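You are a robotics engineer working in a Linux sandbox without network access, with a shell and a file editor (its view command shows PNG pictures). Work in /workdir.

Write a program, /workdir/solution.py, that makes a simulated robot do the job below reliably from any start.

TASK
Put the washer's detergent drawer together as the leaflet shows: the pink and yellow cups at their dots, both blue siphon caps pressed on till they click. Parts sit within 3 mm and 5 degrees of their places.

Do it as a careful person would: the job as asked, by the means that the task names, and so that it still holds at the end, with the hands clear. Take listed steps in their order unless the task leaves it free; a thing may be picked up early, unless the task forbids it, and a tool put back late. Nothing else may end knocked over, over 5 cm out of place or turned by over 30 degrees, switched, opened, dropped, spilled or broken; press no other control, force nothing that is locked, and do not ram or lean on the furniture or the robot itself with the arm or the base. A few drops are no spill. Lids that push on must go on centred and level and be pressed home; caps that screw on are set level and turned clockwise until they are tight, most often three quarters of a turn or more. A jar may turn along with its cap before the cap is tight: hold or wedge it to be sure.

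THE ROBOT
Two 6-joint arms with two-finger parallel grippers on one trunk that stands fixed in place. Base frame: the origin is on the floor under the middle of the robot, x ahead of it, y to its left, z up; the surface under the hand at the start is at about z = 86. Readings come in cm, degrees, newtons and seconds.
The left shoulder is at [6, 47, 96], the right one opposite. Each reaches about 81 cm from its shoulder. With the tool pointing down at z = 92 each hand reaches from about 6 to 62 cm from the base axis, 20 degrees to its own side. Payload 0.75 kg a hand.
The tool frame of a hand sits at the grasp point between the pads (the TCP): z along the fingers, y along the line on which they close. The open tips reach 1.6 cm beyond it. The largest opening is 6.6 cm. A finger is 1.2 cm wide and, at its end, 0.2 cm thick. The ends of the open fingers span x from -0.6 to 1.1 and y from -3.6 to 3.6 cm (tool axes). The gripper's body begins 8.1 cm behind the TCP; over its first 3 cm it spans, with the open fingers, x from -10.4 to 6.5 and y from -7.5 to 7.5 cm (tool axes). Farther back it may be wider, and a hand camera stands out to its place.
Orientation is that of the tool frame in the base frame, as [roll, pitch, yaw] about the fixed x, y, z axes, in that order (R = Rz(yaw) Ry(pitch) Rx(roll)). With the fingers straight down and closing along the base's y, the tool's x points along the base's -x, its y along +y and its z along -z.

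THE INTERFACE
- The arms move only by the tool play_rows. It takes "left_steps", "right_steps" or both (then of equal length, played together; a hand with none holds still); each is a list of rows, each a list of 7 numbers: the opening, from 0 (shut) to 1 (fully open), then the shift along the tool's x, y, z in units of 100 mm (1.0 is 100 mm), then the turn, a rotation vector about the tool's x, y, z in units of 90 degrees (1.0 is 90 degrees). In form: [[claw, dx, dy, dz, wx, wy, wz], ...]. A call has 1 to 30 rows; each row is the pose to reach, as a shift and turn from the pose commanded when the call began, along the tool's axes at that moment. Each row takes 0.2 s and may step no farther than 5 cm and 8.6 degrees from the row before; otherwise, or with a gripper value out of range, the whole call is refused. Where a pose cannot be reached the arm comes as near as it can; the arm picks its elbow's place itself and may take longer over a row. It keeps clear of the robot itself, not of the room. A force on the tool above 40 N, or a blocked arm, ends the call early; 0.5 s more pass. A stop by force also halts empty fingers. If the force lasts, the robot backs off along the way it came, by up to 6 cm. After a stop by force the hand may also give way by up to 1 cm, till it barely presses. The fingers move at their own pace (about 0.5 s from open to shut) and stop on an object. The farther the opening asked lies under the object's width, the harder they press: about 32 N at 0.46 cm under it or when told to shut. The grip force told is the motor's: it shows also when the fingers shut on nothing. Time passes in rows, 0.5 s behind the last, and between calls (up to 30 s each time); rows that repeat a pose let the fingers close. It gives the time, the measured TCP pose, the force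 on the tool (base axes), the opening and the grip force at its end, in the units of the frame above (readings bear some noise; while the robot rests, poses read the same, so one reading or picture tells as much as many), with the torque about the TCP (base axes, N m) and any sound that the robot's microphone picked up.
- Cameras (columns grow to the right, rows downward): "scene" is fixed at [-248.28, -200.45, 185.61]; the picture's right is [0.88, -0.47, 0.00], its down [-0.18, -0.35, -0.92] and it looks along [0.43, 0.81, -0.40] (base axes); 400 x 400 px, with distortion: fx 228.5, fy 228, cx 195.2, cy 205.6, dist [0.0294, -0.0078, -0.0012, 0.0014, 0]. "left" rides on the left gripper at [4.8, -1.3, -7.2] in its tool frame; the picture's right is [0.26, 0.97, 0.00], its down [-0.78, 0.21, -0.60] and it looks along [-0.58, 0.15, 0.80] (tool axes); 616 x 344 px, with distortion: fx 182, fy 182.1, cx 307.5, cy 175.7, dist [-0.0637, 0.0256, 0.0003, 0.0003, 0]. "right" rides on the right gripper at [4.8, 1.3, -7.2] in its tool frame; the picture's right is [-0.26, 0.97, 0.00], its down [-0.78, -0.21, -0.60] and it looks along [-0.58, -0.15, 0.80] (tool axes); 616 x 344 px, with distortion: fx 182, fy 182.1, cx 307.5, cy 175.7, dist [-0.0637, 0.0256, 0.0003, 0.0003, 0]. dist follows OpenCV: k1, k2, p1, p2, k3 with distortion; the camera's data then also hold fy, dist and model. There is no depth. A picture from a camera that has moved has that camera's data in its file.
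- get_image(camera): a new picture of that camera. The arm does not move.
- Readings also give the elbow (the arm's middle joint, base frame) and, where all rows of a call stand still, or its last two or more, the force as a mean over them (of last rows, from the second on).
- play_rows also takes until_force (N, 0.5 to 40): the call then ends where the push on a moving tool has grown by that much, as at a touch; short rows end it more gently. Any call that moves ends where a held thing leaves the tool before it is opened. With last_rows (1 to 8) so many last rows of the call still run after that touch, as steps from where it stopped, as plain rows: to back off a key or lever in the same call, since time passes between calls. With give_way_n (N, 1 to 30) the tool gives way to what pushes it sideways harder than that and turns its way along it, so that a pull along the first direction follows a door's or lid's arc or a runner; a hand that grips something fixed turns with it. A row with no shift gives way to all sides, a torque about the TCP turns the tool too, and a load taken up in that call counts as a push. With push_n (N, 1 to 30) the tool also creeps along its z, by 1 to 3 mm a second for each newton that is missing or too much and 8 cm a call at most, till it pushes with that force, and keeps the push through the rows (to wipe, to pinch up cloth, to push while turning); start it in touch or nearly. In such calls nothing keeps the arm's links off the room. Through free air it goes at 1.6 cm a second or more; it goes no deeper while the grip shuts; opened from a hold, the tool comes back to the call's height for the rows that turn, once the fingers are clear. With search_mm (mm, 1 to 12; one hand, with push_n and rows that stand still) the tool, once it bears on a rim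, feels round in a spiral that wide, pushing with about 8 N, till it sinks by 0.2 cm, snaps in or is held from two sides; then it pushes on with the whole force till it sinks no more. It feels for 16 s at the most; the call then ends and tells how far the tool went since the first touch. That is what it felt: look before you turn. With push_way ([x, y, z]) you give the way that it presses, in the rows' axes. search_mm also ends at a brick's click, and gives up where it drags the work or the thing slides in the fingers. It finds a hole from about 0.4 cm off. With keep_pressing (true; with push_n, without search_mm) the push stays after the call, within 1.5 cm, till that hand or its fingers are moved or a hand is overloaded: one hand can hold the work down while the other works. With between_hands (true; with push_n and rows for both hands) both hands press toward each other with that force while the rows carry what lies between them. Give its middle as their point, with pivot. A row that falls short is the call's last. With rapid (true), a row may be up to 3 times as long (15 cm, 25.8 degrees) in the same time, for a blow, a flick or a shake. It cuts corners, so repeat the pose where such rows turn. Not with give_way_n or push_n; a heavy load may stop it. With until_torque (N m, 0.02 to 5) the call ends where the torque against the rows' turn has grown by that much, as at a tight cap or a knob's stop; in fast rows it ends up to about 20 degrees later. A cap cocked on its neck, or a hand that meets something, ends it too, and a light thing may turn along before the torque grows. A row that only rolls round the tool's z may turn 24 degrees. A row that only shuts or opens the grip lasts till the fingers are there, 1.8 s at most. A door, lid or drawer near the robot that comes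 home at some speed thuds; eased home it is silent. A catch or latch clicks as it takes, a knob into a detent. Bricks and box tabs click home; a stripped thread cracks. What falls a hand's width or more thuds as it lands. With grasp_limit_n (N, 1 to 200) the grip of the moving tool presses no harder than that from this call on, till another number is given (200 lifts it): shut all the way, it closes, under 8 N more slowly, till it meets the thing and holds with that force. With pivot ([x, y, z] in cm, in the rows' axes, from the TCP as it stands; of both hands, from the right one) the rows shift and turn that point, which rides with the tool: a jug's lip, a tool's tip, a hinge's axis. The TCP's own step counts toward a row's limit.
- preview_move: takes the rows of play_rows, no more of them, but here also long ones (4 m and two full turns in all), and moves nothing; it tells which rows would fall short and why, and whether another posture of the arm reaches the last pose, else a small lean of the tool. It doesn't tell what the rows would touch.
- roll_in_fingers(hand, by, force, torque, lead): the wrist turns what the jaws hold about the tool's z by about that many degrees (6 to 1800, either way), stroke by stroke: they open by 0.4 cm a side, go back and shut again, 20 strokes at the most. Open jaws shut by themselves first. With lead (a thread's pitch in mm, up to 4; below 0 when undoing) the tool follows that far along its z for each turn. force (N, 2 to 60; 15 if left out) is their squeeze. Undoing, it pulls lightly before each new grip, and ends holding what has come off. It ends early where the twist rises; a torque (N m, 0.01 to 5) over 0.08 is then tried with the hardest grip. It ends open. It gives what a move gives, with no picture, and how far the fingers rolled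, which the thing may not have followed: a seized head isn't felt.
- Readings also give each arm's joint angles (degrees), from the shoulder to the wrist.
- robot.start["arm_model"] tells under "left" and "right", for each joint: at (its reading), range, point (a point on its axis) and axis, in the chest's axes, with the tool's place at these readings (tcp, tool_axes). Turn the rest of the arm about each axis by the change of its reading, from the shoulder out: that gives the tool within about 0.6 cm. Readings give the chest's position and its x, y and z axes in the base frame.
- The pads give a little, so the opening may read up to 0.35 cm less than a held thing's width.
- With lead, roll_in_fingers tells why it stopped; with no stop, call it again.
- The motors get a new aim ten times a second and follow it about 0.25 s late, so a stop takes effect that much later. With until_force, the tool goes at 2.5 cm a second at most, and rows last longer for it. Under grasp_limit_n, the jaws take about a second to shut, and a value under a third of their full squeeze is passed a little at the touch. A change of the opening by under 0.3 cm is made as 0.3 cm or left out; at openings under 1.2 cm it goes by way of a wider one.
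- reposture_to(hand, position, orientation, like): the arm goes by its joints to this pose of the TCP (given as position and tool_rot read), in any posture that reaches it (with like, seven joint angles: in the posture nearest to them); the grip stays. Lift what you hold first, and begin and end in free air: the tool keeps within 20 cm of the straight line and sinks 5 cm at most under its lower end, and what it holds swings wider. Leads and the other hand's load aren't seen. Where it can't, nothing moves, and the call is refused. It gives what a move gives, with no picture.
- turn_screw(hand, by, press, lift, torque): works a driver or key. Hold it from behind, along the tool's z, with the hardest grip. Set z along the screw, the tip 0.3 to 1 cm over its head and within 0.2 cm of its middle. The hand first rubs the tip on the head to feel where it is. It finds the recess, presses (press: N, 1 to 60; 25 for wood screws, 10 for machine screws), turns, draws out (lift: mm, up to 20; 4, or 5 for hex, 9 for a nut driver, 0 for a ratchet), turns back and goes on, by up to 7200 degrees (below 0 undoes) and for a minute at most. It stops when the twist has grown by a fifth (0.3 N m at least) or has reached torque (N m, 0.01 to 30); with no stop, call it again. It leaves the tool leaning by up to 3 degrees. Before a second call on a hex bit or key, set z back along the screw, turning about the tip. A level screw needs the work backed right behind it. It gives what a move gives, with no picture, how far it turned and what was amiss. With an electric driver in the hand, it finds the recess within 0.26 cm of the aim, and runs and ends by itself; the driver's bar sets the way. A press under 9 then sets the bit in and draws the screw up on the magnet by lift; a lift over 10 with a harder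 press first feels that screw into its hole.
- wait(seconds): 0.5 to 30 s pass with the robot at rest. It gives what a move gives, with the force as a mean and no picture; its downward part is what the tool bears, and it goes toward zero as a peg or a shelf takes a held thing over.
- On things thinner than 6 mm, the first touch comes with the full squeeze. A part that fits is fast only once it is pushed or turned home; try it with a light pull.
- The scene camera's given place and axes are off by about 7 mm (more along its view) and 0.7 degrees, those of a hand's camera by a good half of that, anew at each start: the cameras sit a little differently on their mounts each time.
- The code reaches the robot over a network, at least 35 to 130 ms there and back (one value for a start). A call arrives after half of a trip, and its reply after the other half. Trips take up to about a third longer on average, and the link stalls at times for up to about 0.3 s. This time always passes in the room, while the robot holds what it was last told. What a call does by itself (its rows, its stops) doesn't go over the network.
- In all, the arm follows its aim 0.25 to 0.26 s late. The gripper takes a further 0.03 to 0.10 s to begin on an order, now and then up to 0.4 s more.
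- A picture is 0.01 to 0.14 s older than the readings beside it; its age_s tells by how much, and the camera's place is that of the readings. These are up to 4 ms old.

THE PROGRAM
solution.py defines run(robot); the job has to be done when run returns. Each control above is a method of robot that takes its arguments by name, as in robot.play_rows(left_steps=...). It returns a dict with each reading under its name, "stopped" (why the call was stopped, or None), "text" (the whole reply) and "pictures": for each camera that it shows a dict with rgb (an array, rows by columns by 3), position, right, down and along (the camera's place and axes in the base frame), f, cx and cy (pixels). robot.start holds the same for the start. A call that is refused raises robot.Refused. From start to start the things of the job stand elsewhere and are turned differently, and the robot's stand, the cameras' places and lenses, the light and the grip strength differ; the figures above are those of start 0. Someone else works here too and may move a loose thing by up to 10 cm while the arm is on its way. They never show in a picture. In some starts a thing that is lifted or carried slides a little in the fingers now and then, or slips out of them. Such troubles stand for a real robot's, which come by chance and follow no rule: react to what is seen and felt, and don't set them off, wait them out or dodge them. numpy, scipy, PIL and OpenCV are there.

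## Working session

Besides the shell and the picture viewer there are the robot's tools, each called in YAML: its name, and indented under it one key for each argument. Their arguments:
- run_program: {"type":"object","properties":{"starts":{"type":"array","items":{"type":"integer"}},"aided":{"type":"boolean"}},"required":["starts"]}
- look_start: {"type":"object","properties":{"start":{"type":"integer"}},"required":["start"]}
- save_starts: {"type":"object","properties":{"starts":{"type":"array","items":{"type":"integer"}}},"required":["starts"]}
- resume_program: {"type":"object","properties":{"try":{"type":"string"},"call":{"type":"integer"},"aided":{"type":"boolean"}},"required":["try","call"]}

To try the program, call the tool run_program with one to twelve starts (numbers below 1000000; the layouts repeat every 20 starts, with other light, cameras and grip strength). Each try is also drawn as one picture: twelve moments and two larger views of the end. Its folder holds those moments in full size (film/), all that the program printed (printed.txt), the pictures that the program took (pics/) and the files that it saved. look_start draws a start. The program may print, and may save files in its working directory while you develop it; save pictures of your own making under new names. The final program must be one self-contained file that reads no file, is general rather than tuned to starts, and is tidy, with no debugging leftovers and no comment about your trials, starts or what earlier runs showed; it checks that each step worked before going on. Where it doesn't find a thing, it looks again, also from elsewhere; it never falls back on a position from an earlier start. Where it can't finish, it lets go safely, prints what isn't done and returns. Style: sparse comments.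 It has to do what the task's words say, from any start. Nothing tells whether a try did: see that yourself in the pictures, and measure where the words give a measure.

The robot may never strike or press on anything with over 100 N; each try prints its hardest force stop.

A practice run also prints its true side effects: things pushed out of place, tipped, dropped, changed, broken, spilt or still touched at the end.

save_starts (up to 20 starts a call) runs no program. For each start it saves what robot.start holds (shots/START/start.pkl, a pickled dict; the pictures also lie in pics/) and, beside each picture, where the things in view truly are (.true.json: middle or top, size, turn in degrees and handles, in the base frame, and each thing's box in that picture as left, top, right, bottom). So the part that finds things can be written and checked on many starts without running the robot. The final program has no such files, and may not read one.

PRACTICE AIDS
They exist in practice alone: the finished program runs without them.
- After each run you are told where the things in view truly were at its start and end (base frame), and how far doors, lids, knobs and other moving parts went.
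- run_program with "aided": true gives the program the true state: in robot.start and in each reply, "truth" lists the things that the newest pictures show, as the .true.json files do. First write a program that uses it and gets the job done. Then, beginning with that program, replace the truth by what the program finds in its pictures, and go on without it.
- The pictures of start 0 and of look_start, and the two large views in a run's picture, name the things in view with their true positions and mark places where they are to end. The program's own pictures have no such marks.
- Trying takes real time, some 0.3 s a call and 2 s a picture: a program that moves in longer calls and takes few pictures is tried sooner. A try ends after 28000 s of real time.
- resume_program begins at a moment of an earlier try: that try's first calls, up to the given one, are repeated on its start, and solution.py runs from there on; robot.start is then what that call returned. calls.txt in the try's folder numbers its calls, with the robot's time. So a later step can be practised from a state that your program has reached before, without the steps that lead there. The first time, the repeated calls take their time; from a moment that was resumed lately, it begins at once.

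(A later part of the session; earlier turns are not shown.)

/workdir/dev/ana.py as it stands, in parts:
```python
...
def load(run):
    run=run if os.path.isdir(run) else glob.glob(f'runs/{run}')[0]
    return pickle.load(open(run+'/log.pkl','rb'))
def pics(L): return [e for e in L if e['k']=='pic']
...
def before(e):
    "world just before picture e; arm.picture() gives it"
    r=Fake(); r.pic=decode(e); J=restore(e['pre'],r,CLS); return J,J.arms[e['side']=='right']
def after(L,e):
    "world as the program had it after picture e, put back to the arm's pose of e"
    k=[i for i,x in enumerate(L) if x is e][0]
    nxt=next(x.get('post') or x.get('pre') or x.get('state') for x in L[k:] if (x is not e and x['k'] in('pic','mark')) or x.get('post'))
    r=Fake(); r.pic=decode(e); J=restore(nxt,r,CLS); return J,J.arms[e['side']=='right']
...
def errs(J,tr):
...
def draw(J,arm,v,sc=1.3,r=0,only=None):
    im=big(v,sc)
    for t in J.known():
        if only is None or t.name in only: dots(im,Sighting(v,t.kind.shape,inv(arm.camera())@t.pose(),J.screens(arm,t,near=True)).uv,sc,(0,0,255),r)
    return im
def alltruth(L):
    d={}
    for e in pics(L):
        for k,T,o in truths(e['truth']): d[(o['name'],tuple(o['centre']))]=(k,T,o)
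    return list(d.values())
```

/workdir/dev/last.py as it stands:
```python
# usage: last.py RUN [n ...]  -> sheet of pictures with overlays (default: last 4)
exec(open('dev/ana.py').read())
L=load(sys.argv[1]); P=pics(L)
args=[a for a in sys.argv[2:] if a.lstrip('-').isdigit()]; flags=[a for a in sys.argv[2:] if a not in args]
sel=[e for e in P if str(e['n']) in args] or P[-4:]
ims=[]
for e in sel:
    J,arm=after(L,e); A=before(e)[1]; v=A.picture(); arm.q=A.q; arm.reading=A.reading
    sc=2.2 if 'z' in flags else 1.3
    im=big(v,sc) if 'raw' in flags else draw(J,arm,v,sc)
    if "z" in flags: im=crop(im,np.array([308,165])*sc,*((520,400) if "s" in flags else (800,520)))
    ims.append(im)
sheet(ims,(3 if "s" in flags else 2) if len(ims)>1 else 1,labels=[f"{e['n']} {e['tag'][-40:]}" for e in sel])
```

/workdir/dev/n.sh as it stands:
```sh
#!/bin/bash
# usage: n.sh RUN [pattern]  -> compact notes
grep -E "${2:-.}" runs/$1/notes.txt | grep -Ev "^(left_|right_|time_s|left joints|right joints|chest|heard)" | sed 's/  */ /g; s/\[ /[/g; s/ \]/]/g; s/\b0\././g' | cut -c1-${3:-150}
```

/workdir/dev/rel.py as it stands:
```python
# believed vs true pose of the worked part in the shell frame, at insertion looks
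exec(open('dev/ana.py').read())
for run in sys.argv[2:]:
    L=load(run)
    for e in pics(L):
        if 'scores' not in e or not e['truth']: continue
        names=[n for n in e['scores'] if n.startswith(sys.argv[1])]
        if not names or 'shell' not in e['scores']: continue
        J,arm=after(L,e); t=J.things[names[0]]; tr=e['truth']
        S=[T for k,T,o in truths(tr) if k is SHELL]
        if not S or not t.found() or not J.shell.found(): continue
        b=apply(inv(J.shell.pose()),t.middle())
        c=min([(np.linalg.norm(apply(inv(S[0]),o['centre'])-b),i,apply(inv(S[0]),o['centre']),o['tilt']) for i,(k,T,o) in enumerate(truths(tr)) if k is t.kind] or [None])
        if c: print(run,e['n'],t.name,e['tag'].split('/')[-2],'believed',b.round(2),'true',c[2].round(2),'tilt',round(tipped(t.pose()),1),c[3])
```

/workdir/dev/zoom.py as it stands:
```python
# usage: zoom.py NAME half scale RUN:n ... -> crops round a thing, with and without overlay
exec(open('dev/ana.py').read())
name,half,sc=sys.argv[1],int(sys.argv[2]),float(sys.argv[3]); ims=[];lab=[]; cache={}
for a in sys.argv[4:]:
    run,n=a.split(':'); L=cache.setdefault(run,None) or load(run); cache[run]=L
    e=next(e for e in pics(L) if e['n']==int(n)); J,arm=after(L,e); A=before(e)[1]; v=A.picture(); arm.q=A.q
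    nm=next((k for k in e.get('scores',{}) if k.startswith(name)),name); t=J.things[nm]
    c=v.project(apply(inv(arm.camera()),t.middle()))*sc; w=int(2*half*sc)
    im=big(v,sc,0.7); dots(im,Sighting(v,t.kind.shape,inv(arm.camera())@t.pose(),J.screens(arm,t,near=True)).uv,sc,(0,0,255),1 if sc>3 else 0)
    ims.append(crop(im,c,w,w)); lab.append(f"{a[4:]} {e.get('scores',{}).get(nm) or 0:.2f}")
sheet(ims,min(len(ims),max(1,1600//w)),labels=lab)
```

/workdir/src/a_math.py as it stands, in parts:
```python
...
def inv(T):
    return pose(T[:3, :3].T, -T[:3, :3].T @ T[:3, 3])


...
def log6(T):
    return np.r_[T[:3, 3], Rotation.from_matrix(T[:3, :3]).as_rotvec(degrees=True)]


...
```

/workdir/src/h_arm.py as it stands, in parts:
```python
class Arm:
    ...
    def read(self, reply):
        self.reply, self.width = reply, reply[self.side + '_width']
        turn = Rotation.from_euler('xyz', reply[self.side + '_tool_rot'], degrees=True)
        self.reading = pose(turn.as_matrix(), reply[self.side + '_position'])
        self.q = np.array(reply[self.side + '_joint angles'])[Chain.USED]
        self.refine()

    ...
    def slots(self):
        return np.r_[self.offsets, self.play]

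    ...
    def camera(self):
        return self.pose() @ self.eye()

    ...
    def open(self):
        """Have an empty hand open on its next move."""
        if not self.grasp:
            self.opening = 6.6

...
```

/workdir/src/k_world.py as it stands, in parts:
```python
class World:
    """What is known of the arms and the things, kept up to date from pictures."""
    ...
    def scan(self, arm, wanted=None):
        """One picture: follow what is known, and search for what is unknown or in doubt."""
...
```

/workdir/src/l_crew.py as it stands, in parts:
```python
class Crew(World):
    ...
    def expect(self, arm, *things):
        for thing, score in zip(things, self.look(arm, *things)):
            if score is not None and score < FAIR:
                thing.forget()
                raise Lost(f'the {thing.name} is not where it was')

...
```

```bash
cd /workdir
for s in 0 2 6; do echo == $s; dev/n.sh 015_start$s "PLAN|TROUBLE|END|LOCATE|REPLY|DOTS|in (take|carry|hover|travel|lift|set_down|inspect|orient|place|press|recover)$" 110; done
```

```text
== 0
[22] DOTS [1. .] [. 1.]
[22] PLAN pink pink .45 left 0 4.60 None
[48] PLAN yellow yellow .43 left 0 4.60 None
[50] TROUBLE the yellow is not where it was
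[53] LOCATE yellow 0 .54
[53] PLAN yellow yellow .43 left 0 4.60 None
[81] END cap 1 -1 53.34 .31
[81] PLAN cap 1 cap 1 4.08 left 65 1.90 [34.18 14.94]
[102] PLAN cap 1 cap 1 .00 left 0 1.90 None
[135] REPLY None ['heard: snap']
[143] TROUBLE the cap 2 is not where it was
[146] LOCATE cap 2 0 .78
[148] END cap 2 -1 52.74 .20
[148] PLAN cap 2 cap 2 6.68 right 70 1.90 [33.76 5.15]
 File "solution.py", line 1590, in place
 File "solution.py", line 1412, in set_down
 File "solution.py", line 1402, in carry
 File "solution.py", line 1352, in hover
 File "solution.py", line 1157, in travel
== 2
[21] DOTS [1. .] [. 1.]
[21] PLAN pink pink .98 left 15 4.60 None
[49] PLAN yellow yellow 1.91 left 20 4.60 None
[82] END cap 1 -1 51.01 1.00
[82] PLAN cap 1 cap 1 .92 left -90 1.90 [36.06 2.35]
[103] END cap 1 -1 54.41 .36
[103] PLAN cap 1 cap 1 4.02 left 70 1.90 [36.83 10.95]
[124] PLAN cap 1 cap 1 .54 left 10 1.90 None
[156] REPLY None ['heard: snap']
[165] END cap 2 -1 52.56 1.00
[165] TROUBLE no way to handle the cap 2
[168] END cap 2 1 54.06 1.01
[168] TROUBLE no way to handle the cap 2
[171] END cap 2 1 53.76 1.01
[171] TROUBLE no way to handle the cap 2
 File "solution.py", line 1579, in place
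 File "solution.py", line 1542, in orient
 File "solution.py", line 1212, in inspect
 File "solution.py", line 1157, in travel
== 6
[21] DOTS [1. .] [. 1.]
[21] PLAN pink pink .72 left 10 4.60 None
[49] PLAN yellow yellow 2.16 left 20 4.60 None
[76] TROUBLE the shell is not where it was
[81] LOCATE shell 0 .57
[87] END cap 1 -1 69.05 .88
[89] END cap 1 1 80.47 .91
[89] PLAN cap 1 cap 1 .63 right -90 1.90 [38.52 -8.04]
[112] END cap 1 1 50.68 .29
[112] PLAN cap 1 cap 1 .61 right -90 1.90 [34.01 -10.42]
[136] END cap 1 1 47.84 1.04
[136] PLAN cap 1 cap 1 3.58 right 55 1.90 [36.89 2.34]
[158] TROUBLE the cap 1 is not where it was
[163] LOCATE cap 1 0 .87
[166] END cap 1 1 48.18 .38
[166] PLAN cap 1 cap 1 1.20 left -90 1.90 [35.06 3.91]
[191] END cap 1 -1 47.93 .27
[191] PLAN cap 1 cap 1 4.08 left 70 1.90 [35.85 6.42]
[212] PLAN cap 1 cap 1 .31 left 10 1.90 None
[242] REPLY None ['heard: snap']
[251] END cap 2 -1 51.56 .35
[251] PLAN cap 2 cap 2 4.08 left 70 1.90 [36.25 2.43]
[272] TROUBLE the cap 2 is not where it was
[277] LOCATE cap 2 0 .82
[280] END cap 2 -1 51.33 .33
[280] PLAN cap 2 cap 2 1.06 left -90 1.90 [35.68 2.3]
[304] END cap 2 1 51.97 .99
[304] PLAN cap 2 cap 2 3.44 right 55 1.90 [35.34 1.83]
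 File "solution.py", line 1590, in place
 File "solution.py", line 1412, in set_down
 File "solution.py", line 1402, in carry
 File "solution.py", line 1352, in hover
 File "solution.py", line 1157, in travel
```

```bash
cd /workdir && for s in 1 4; do echo == $s; dev/n.sh 015_start$s "PLAN|TROUBLE|END|LOCATE|REPLY|DOTS" 90; done; echo == 3;  dev/n.sh 015_start3 "PLAN|TROUBLE|END|LOCATE|REPLY|DOTS|GO|width" 120 | head -24
```

```text
== 1
[22] DOTS [.96 .] [. 1.]
[22] PLAN pink pink .43 left 0 4.60 None
[34] TROUBLE the shell is not where it was
[37] LOCATE shell 0 .00
[39] LOCATE shell 1 .00
[41] LOCATE shell 2 .00
[43] LOCATE shell 3 .00
[45] LOCATE shell 4 .52
[45] PLAN pink pink 2.11 left 0 4.60 None
[63] PLAN yellow yellow .48 left 5 4.60 None
[92] END cap 1 1 54.00 .98
[92] PLAN cap 1 cap 1 .71 left 90 1.90 [27.94 18.08]
[111] END cap 1 -1 53.09 .34
[111] PLAN cap 1 cap 1 4.45 left 70 1.90 [27.64 17.53]
[131] PLAN cap 1 cap 1 .00 left 0 1.90 None
[177] TROUBLE the cap 1 does not go in
[178] PLAN cap 1 cap 1 .00 left 0 1.90 None
[217] REPLY None ['heard: snap']
[225] END cap 2 1 54.15 .32
[225] PLAN cap 2 cap 2 .60 left 90 1.90 [24.96 7.8]
[244] END cap 2 1 53.97 1.01
[244] PLAN cap 2 cap 2 3.39 left 55 1.90 [24. 9.99]
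[265] PLAN cap 2 cap 2 .00 left 0 1.90 None
[306] REPLY None ['heard: snap']
[312] PLAN cover cover 1.81 left -20 3.60 None
[339] PLAN gate gate .05 left 5 2.80 None
[366] PLAN strainer strainer .57 left 10 2.80 None
[409] PLAN panel shell .00 left 0 .30 [34.37 21.81]
[421] PLAN panel panel 1.55 left 20 1.40 None
== 4
[22] DOTS [1. .] [. 1.]
[22] PLAN pink pink 1.59 left 20 4.60 None
[49] PLAN yellow shell .07 left 0 .30 [53.7 34.16]
[61] PLAN yellow yellow .48 left 5 4.60 None
[91] END cap 1 1 54.08 .21
[91] PLAN cap 1 cap 1 .61 left 90 1.90 [39.53 9.77]
[110] END cap 1 1 50.46 1.02
[110] PLAN cap 1 cap 1 3.88 left 65 1.90 [38.32 10.66]
[132] PLAN cap 1 cap 1 .20 left 10 1.90 None
[163] REPLY None ['heard: snap']
[169] PLAN cap 2 cap 2 .59 left 10 1.90 None
[206] REPLY None ['heard: snap']
[212] PLAN cover shell .00 left 0 .30 [43.69 4.8]
[224] PLAN cover cover 7.10 right 40 3.60 None
[225] TROUBLE no free way for the arm
[225] PLAN cover cover 7.10 right 40 3.60 None
[225] TROUBLE no free way for the arm
[225] PLAN cover cover 7.10 right 40 3.60 None
[225] TROUBLE no free way for the arm
[225] PLAN cover cover 7.10 right 40 3.60 None
[225] TROUBLE no free way for the arm
[225] PLAN cover cover 7.10 right 40 3.60 None
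[225] TROUBLE no free way for the arm
[225] PLAN cover cover 7.10 right 40 3.60 None
[225] TROUBLE no free way for the arm
[225] PLAN cover cover 7.10 right 40 3.60 None
[225] TROUBLE no free way for the arm
== 3
[21] DOTS [1. .] [. 1.]
[21] PLAN pink pink .45 left 0 4.60 None
[29] width 4.53 4.60 13.60
[36] GO pink [5.65 -1. 1.] miss [.09 .94 .33] [7.79 .5 -.26] F -.70
[38] GO pink [5.65 -1. 1.] miss [.01 .61 -.39] [8.74 -.02 -.42] F -1.20
[40] GO pink [5.65 -1. 1.] miss [-.02 .05 .06] [-.09 .07 -.33] F -1.10
[42] GO pink [4.87 -1. 1.] miss [-.08 -.02 -.29] [-.39 .11 .25] F -.80
[44] GO pink [3.97 .9 .] miss [-.04 .06 -.26] [.64 .25 .05] F .20
[46] GO pink [1.5 . .] miss [.03 .23 .37] [.63 -.53 .07] F 7.20
[48] GO pink [0 0 0] miss [.06 .38 1.59] [1.49 -.79 .19] F 17.40
[51] GO pink [5.65 -1. 1.] miss [-.12 -.04 -.34] [.03 .1 .43] F -.40
[53] GO pink [5.65 -1. 1.] miss [. -.05 -.1] [-.09 .19 .22] F -1.40
[55] GO pink [4.87 -1. 1.] miss [.19 -.07 .11] [-.14 -.24 -.13] F -.50
[57] GO pink [3.97 .9 .] miss [-.01 .1 .11] [.13 -.17 .08] F -.40
[59] GO pink [1.5 . .] miss [-.03 .19 .11] [.3 -.14 .05] F 4.20
[61] GO pink [0 0 0] miss [-. .3 1.48] [1.2 -.46 .2] F 16.50
[64] GO pink [5.65 -1. 1.] miss [.07 .02 .09] [-.05 -.04 .01] F -1.00
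[66] GO pink [4.87 -1. 1.] miss [-.14 .16 .25] [-. .25 .] F .30
[68] GO pink [3.97 .9 .] miss [-.05 .14 -.04] [-.19 .22 .11] F -.30
[70] GO pink [1.5 . .] miss [-.02 .16 .02] [.05 -.1 .13] F .20
[72] GO pink [0 0 0] miss [.06 .16 .86] [.42 -.31 .18] F 12.00
[75] GO pink [5.65 -1. 1.] miss [-.08 -.08 -.16] [-.52 .17 .21] F .40
[77] GO pink [4.87 -1. 1.] miss [-.05 .02 .06] [.16 .16 -.25] F .50
[79] GO pink [3.97 .9 .] miss [.04 -. .16] [.03 -.11 -.21] F -.50
```

```bash
cd /workdir && export OMP_NUM_THREADS=1 && python3 dev/last.py 015_start3 31 34 36 38 40 48 z s; python3 dev/rel.py pink 015_start3 | head -9;  dev/n.sh 015_start3 "^\[(3[0-9]|40)\] look"
```

```text
015_start3 34 pink fit_in believed [-6.42  3.25  8.85] true [-6.28  2.96 10.1 ] tilt 3.6 2
015_start3 36 pink go believed [-6.04  3.55  8.01] true [-5.95  2.82  9.1 ] tilt 3.5 8
015_start3 38 pink go believed [-6.14  3.19  7.29] true [-5.97  2.41  8.9 ] tilt 4.4 15
015_start3 40 pink go believed [-6.16  2.89  7.73] true [-5.95  2.31  9.5 ] tilt 4.5 24
015_start3 42 pink go believed [-6.23  2.83  6.6 ] true [-6.05  2.29  8.4 ] tilt 4.8 25
015_start3 44 pink go believed [-6.18  3.09  5.74] true [-6.05  2.29  7.4 ] tilt 3.2 17
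015_start3 46 pink go believed [-6.13  3.06  3.9 ] true [-5.97  2.41  5.6 ] tilt 3.3 34
015_start3 48 pink go believed [-6.12  3.19  3.62] true [-5.99  2.5   5.5 ] tilt 4.2 35
015_start3 51 pink go believed [-6.27  2.82  7.33] true [-6.11  2.07  9.2 ] tilt 9.6 29
[31] look ['advance', 'place'] pink .29 [-. -. . . . .]
[33] look ['fit_in', 'expect'] shell .58 [.15 -.05 .01 -.06 -.45 .09]
[34] look ['place', 'fit_in'] shell .59 [.01 -.01 -.01 .02 -.05 -.01] pink .37 [.04 -.11 .08 -.56 -.41 .01]
[36] look ['insert', 'go'] shell .55 [-.02 -.07 -.06 -.04 .14 .21] pink .37 [.07 -.77 .32 -7.87 -.8 .35]
[38] look ['insert', 'go'] shell .41 [.01 -.02 -.09 .08 -.14 -.09] pink .45 [.02 -.6 -.42 -8.45 .31 -.25]
[40] look ['insert', 'go'] shell .54 [-.02 -.01 -.09 .1 .12 -.] pink .43 [.02 . -. .07 -.06 -.17]
```

View /workdir/dev/v.png

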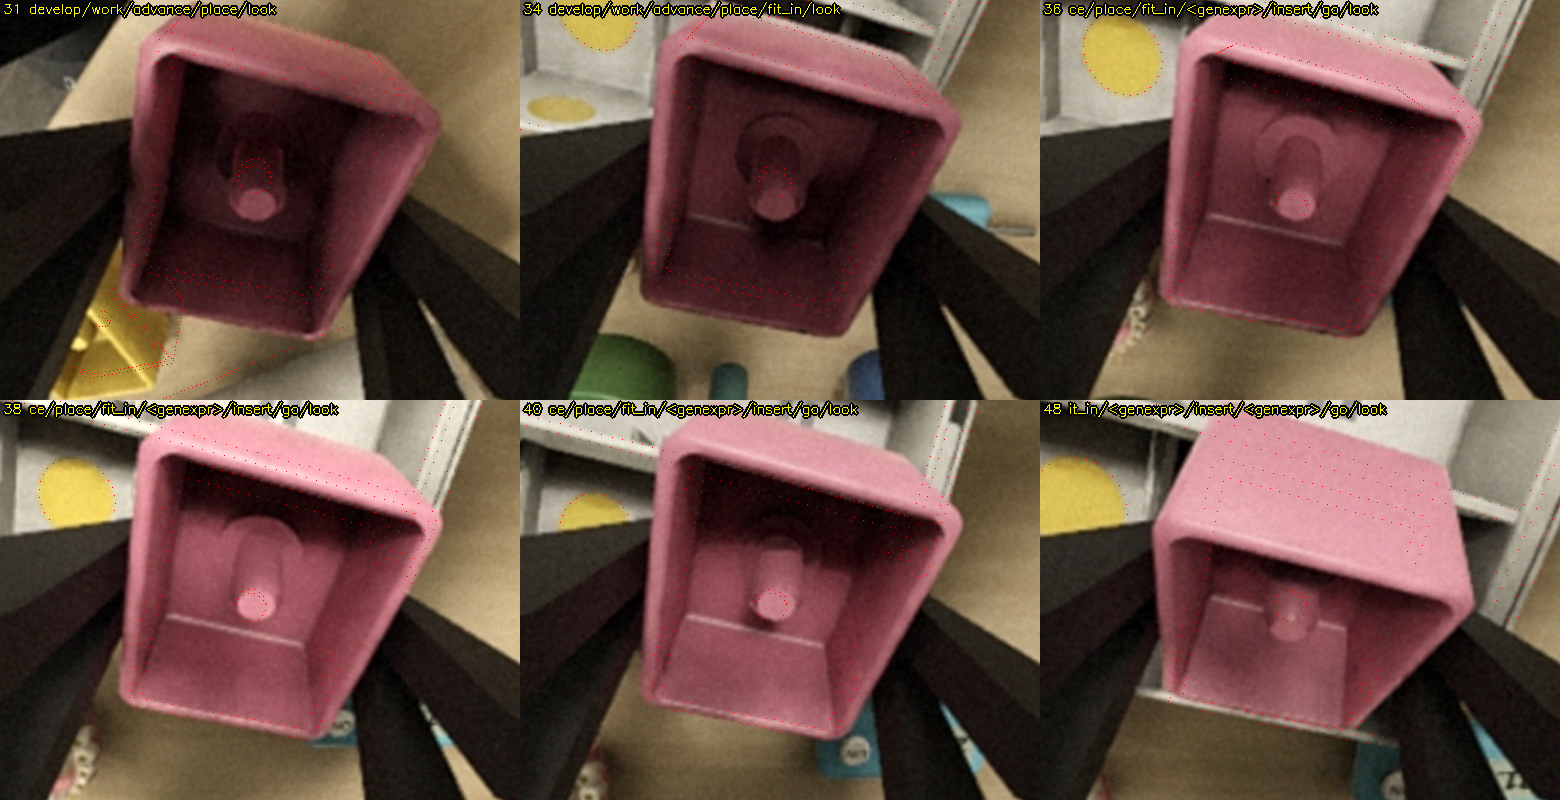

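```bash
cd /workdir && export OMP_NUM_THREADS=1 && dev/n.sh 015_start3 "^\[2[0-9]\] (look|grip)"; python3 dev/last.py 015_start3 24 26 28 z s; python3 - <<'E'
exec(open('dev/ana.py').read())
L=load('015_start3')
for e in pics(L)[:12]:
    J,arm=after(L,e); print(e['n'],e['side'],errs(J,alltruth([x for x in L if x.get('n',0)<25]))[:140]); 
for a in J.arms: print(J.belief.x[a.offsets].round(2),J.belief.x[a.mount].round(2),np.sqrt(np.diag(J.belief.P))[a.mount].round(2))
E
```

```text
[21] look ['read_dots', 'expect'] shell .59 [-1.52 -.49 -.67 1.46 .56 -1.11]
[24] look ['take', 'expect'] pink .48 [-.26 -.12 .27 -1.19 -.38 -1.41]
[26] look ['take', 'expect'] pink .37 [.25 -.11 -.06 .02 -.34 -.51]
[28] look ['place', 'take'] pink .35 [.12 -.08 .02 -.24 -.34 -.09]
[28] grip miss [.11 -.08 .1 .25 .31 .07]
8 right  pin - yel 0.54/2.5 cap1 0.75/1.4 cap2 0.78/1.7 gat 0.49/1.3 blo 0.68/1.3 str 0.62/1.1 lea 0.73/1.4 she 0.45/2.9 pan 0.66/1.4 cov 0.76/1.5
10 right  pin - yel 0.54/2.2 cap1 0.75/1.6 cap2 0.78/1.7 gat 0.58/1.6 blo 0.68/1.6 str 0.62/1.5 lea 0.73/1.6 she 0.45/2.4 pan 0.66/1.5 cov 0.76/1.8
12 right  pin - yel 0.54/2.3 cap1 0.75/1.6 cap2 0.78/1.7 gat 0.58/1.5 blo 0.68/1.5 str 0.62/1.4 lea 0.45/1.6 she 0.49/2.4 pan 0.66/1.6 cov 0.76/1.7
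15 left  pin 0.54/1.6 yel 0.57/1.6 cap1 0.90/2.7 cap2 0.84/2.0 gat 0.45/1.7 blo 0.45/1.7 str 0.45/1.5 lea 0.40/1.8 she 0.44/2.9 pan 0.45/1.9 cov 0.7
17 left  pin 0.54/1.2 yel 0.57/1.5 cap1 0.90/2.8 cap2 0.84/2.1 gat 0.45/1.8 blo 0.45/1.8 str 0.45/1.6 lea 0.40/1.9 she 0.41/2.5 pan 0.45/2.0 cov 0.4
19 left  pin 0.49/1.6 yel 0.57/1.5 cap1 0.90/2.8 cap2 0.84/2.0 gat 0.40/1.9 blo 0.40/1.9 str 0.40/1.7 lea 0.35/2.1 she 0.41/2.8 pan 0.40/2.2 cov 0.4
21 left  pin 0.49/1.1 yel 0.57/1.1 cap1 0.90/2.7 cap2 0.84/1.9 gat 0.40/2.1 blo 0.40/2.2 str 0.40/1.9 lea 0.35/2.4 she 0.41/2.0 pan 0.40/2.5 cov 0.4
24 left  pin 0.49/1.1 yel 0.57/1.1 cap1 0.90/2.7 cap2 0.84/1.9 gat 0.40/2.1 blo 0.40/2.2 str 0.40/1.9 lea 0.35/2.5 she 0.41/1.9 pan 0.40/2.6 cov 0.4
26 left  pin 0.49/1.2 yel 0.57/1.2 cap1 0.90/2.7 cap2 0.84/1.9 gat 0.40/2.1 blo 0.40/2.2 str 0.40/1.9 lea 0.35/2.4 she 0.41/1.9 pan 0.40/2.5 cov 0.4
28 left  pin 0.49/1.2 yel 0.57/1.2 cap1 0.90/2.8 cap2 0.84/1.9 gat 0.40/2.1 blo 0.40/2.2 str 0.40/1.9 lea 0.35/2.4 she 0.41/1.9 pan 0.40/2.5 cov 0.4
31 left  pin 0.49/3.2 yel 0.57/1.2 cap1 0.90/2.8 cap2 0.84/1.9 gat 0.40/2.1 blo 0.40/2.2 str 0.40/1.9 lea 0.35/2.4 she 0.41/1.9 pan 0.40/2.5 cov 0.4
33 left  pin 0.49/25.6 yel 0.57/1.2 cap1 0.90/2.7 cap2 0.84/1.9 gat 0.40/2.1 blo 0.40/2.2 str 0.40/1.9 lea 0.35/2.4 she 0.41/1.9 pan 0.40/2.5 cov 0.
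[ 0.1  -1.36 -1.11  0.42  2.25 -3.12] [ 0.19  0.    0.46 -0.17  0.03 -0.26] [0.04 0.03 0.03 0.19 0.2  0.15]
[ 1.26 -1.18  0.21  0.88  1.14  1.99] [-0.19 -0.37 -0.41  0.16  0.05 -0.05] [0.05 0.04 0.03 0.23 0.24 0.16]
```

View /workdir/dev/v.png

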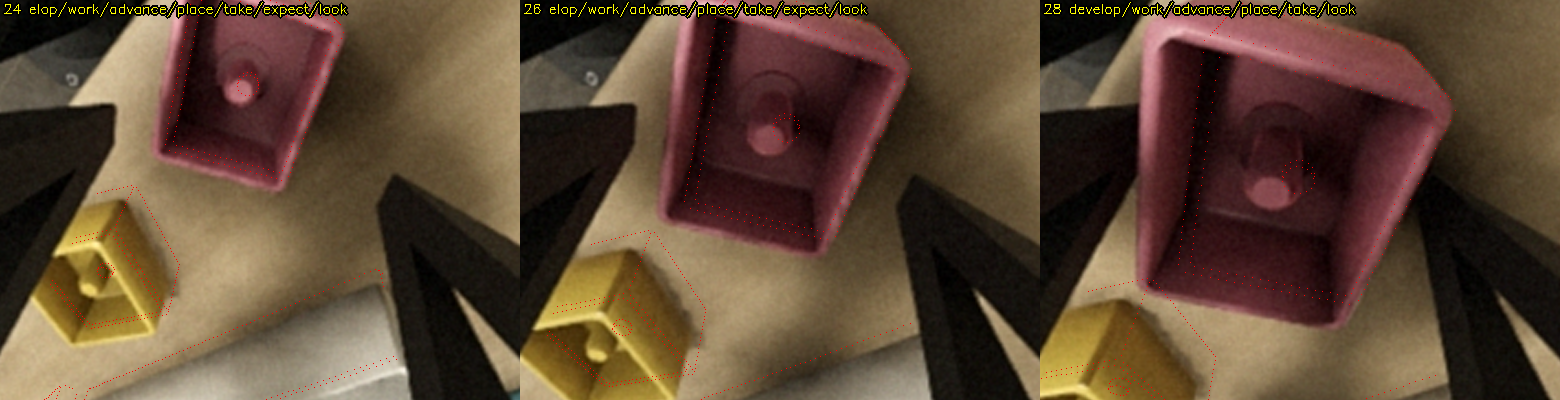

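```bash
cd /workdir && export OMP_NUM_THREADS=1 && cat dev/s1.py; cat > dev/t12.py <<'E'
exec(open('dev/ana.py').read())
L=load('015_start3'); P=pics(L)
tr=World.track; se=World.search
def track(self,arm,view,thing,jolt=None):
    b=arm.camera(); s=tr(self,arm,view,thing,jolt)
    if s is not None: print('   track',thing.name,round(s,2),log6(inv(b)@arm.camera()).round(1))
    return s
def search(self,arm,view,thing,*a):
    b=arm.camera(); s=se(self,arm,view,thing,*a)
    if s: print('   search',thing.name,round(s,2),log6(inv(b)@arm.camera()).round(1))
    return s
World.track=track; World.search=search
for e in P[3:4]:
    J,arm=before(e); print(e['n'],np.sqrt(np.diag(J.belief.expect(arm.camera,np.r_[arm.slots(),arm.mount])[1])).round(1)); v=J.scan(arm)
    cv2.imwrite('dev/v.png',draw(J,arm,v,2.5))
E
python3 dev/t12.py
```

```text
exec(open('dev/ana.py').read())
import multiprocessing as mp
def one(run):
    L=load(run); P=pics(L); tr=alltruth(L); J,_=before(P[0]); out=''; ims=[]; t0=time.time()
    for e in P:
        arm=J.arms[e['side']=='right']; _,a=before(e); arm.q,arm.width,arm.travelled=a.q,a.width,a.travelled; arm.robot.pic=decode(e)
        v=J.scan(arm); ims.append(draw(J,arm,v,1.05))
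        if len(sys.argv)>2 or e is P[-1]: out+=f"{run[-7:]} {e['side'][0]}"+errs(J,tr)+f' t{time.time()-t0:.0f}\n'
    return out,ims
if __name__=='__main__':
    cv2.setNumThreads(1)
    with mp.Pool(2) as p: R=p.map(one,sorted(sum([glob.glob('runs/'+g) for g in sys.argv[1].split(',')],[])))
    for o,_ in R: print(o,end='')
    sheet(sum([ims for _,ims in R[:2]],[]),3)
15 [0.8 1.1 1.3 1.7 2.6 2.5]
   track cap 2 0.04 [0. 0. 0. 0. 0. 0.]
   track cover 0.3 [0. 0. 0. 0. 0. 0.]
   track cap 1 0.0 [0. 0. 0. 0. 0. 0.]
   track block 0.22 [0. 0. 0. 0. 0. 0.]
   track panel 0.34 [-0.8 -1.2  0.2  3.2 -1.   2.9]
   track strainer 0.07 [0. 0. 0. 0. 0. 0.]
   track gate 0.12 [0. 0. 0. 0. 0. 0.]
   track yellow 0.03 [0. 0. 0. 0. 0. 0.]
   track shell 0.16 [0. 0. 0. 0. 0. 0.]
   track leaflet 0.15 [0. 0. 0. 0. 0. 0.]
   search pink 0.45 [ 0.1  0.  -0.5 -0.3  0.2  0.1]
   search yellow 0.56 [ 0.2  0.3 -0.6  0.5  0.6  0. ]
   search cap 1 0.58 [ 0.1  0.  -0.1 -0.1 -0.1 -0. ]
   search cap 2 0.62 [ 0.2  0.1 -0.2 -0.1 -0.3 -0.1]
   search shell 0.49 [ 0.  -0.  -0.  -0.1  0.   0. ]
```

```bash
cd /workdir && export OMP_NUM_THREADS=1 && dev/n.sh 015_start1 "^\[1[4-7][0-9]\] (GO|REPLY)" 110 | head -14; python3 dev/rel.py cap 015_start1 | sed 's/015_start1//' | head -12; python3 - <<'E'
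import pickle
for run,a,b in (('015_start6',148,164),('015_start6',263,273),('015_start6',203,213),('015_start1',123,132)):
    L=pickle.load(open(f'/workdir/runs/{run}/log.pkl','rb')); print(run)
    for e in L:
        if e['k']!='mark' and a<=e['n']<=b:
            tr=e['truth'] if e['k']=='pic' else None
            if tr: print('  ',e['n'],e['tag'][-22:],[(o['centre'],o['tilt'],o['foot_top_z'][0]) for o in tr if o['name']=='siphon cap' and o['centre'][0]<45])
E
```

```text
[149] GO cap 1 [2.23 -1. 1.] miss [.31 .02 -.04] [-.91 -6.01 -.81] F -.30
[151] GO cap 1 [2.23 -1. 1.] miss [-.04 .1 -.01] [.28 -.3 .16] F -.70
[153] GO cap 1 [.9 . .] miss [.16 .2 .54] [1.38 -3.47 .09] F 9.00
[156] GO cap 1 [2.23 -1. 1.] miss [-.03 .05 .21] [1.85 2.35 -.26] F -.80
[158] GO cap 1 [.9 . .] miss [.2 -.03 .47] [.87 -10.13 .11] F 10.00
[161] GO cap 1 [2.23 -1. 1.] miss [.02 .13 -.14] [-.53 -1. .36] F -.70
[163] GO cap 1 [2.23 -1. 1.] miss [-.01 .12 .04] [.55 -.01 -.61] F -.90
[165] GO cap 1 [.9 . .] miss [.1 .06 .38] [.75 -.64 -.48] F 8.80
[168] GO cap 1 [2.23 -1. 1.] miss [-.04 .16 .11] [.23 .09 .01] F -.70
[170] GO cap 1 [2.23 -1. 1.] miss [-.01 .18 .07] [.34 -.01 -.16] F -.40
[172] GO cap 1 [2.23 -1. 1.] miss [.02 .09 .03] [-.05 .02 -.08] F -.80
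[174] GO cap 1 [.9 . .] miss [-.04 .12 .28] [.26 -.06 .2] F 4.90
[176] GO cap 1 [0 0 0] miss [-.15 .25 1.15] [1.14 .78 .02] F 14.10
 149 cap 1 go believed [-6.08  2.97  5.16] true [-6.42  2.96  5.6 ] tilt 8.5 1
 151 cap 1 go believed [-6.31  3.01  5.23] true [-6.53  3.05  5.7 ] tilt 3.1 5
 153 cap 1 go believed [-6.2   3.1   4.48] true [-6.53  3.05  5.  ] tilt 6.6 4
 156 cap 1 go believed [-6.36  2.97  5.54] true [-6.52  2.95  5.9 ] tilt 2.7 7
 158 cap 1 go believed [-6.41  2.93  4.45] true [-6.72  2.94  4.9 ] tilt 13.5 5
 161 cap 1 go believed [-6.48  3.13  5.19] true [-6.74  3.14  5.8 ] tilt 4.6 6
 163 cap 1 go believed [-6.49  3.1   5.39] true [-6.73  3.04  6.  ] tilt 3.5 7
 165 cap 1 go believed [-6.34  3.01  4.42] true [-6.62  2.95  5.  ] tilt 4.2 5
 168 cap 1 go believed [-6.22  3.16  5.49] true [-6.54  3.15  6.1 ] tilt 3.6 6
 170 cap 1 go believed [-6.19  3.17  5.46] true [-6.43  3.06  6.1 ] tilt 3.7 6
 172 cap 1 go believed [-6.16  3.07  5.43] true [-6.42  2.96  6.1 ] tilt 3.8 6
 174 cap 1 go believed [-6.15  3.07  4.35] true [-6.42  2.96  5.  ] tilt 3.8 6
015_start6
   150 ork/advance/place/look [([31.9, -10.1, 89.9], 90, 88.7), ([31.9, -3.9, 86.9], 90, 86.0)]
   153 ce/place/set_down/look [([36.8, 2.9, 89.1], 24, 87.0), ([31.9, -3.9, 86.9], 90, 86.0)]
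   158 e/set_down/expect/look [([38.6, 3.4, 86.9], 90, 85.8), ([31.9, -3.9, 86.9], 90, 86.0)]
   163 ance/locate/views/scan [([38.6, 3.4, 86.9], 90, 85.8), ([31.9, -3.9, 86.9], 90, 86.0)]
015_start6
   265 ork/advance/place/look [([32.0, -4.1, 89.7], 90, 88.6)]
   267 ce/place/set_down/look [([35.8, 2.2, 89.3], 19, 87.2)]
   272 e/set_down/expect/look [([37.4, 2.5, 86.9], 90, 85.6)]
015_start6
   205 ork/advance/place/look [([35.2, 5.4, 89.7], 89, 88.6), ([31.9, -3.9, 86.9], 90, 86.0)]
   207 ce/place/set_down/look [([35.4, 6.5, 89.5], 14, 87.4)]
   212 e/set_down/expect/look [([34.7, 6.1, 87.8], 0, 86.0)]
015_start1
   124 ork/advance/place/look [([29.9, 17.1, 90.0], 90, 88.8), ([24.1, 7.1, 86.9], 90, 86.0)]
   126 ce/place/set_down/look [([28.3, 18.1, 90.1], 14, 88.1)]
   131 e/set_down/expect/look [([27.9, 17.5, 87.8], 0, 86.0)]
```

```bash
cd /workdir && wc -l src/*.py dev/*.py | tail -60
```

```text
   182 src/i_plan.py
   105 src/j_find.py
    93 src/k_world.py
   100 src/l_crew.py
   113 src/m_plan.py
   168 src/n_hands.py
   136 src/o_job.py
    43 dev/ana.py
    49 dev/base.py
    92 dev/bundle.py
     7 dev/d1.py
    24 dev/d2.py
     7 dev/d3.py
    29 dev/d4.py
    13 dev/d5.py
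    16 dev/d6.py
    40 dev/e1.py
    41 dev/e2.py
    33 dev/e3.py
    11 dev/e4.py
     5 dev/edit.py
    52 dev/fing.py
    51 dev/fing2.py
    62 dev/geo.py
    68 dev/harness.py
    13 dev/last.py
    24 dev/lay.py
    27 dev/lib.py
    10 dev/m1.py
    20 dev/m2.py
     9 dev/m3.py
    11 dev/m4.py
    12 dev/m5.py
    13 dev/m6.py
    65 dev/meas.py
    14 dev/mont.py
    13 dev/p1.py
    24 dev/p2.py
    13 dev/p3.py
    24 dev/p4.py
    14 dev/rel.py
    14 dev/s1.py
  1653 dev/sol_014.py
    20 dev/t1.py
     9 dev/t10.py
    15 dev/t11.py
    15 dev/t12.py
     7 dev/t2.py
    14 dev/t3.py
    26 dev/t4.py
    11 dev/t5.py
     2 dev/t6.py
    30 dev/t7.py
    15 dev/t8.py
     9 dev/t9.py
     2 dev/x1.py
     7 dev/x2.py
     2 dev/x3.py
    11 dev/zoom.py
  4455 total
```

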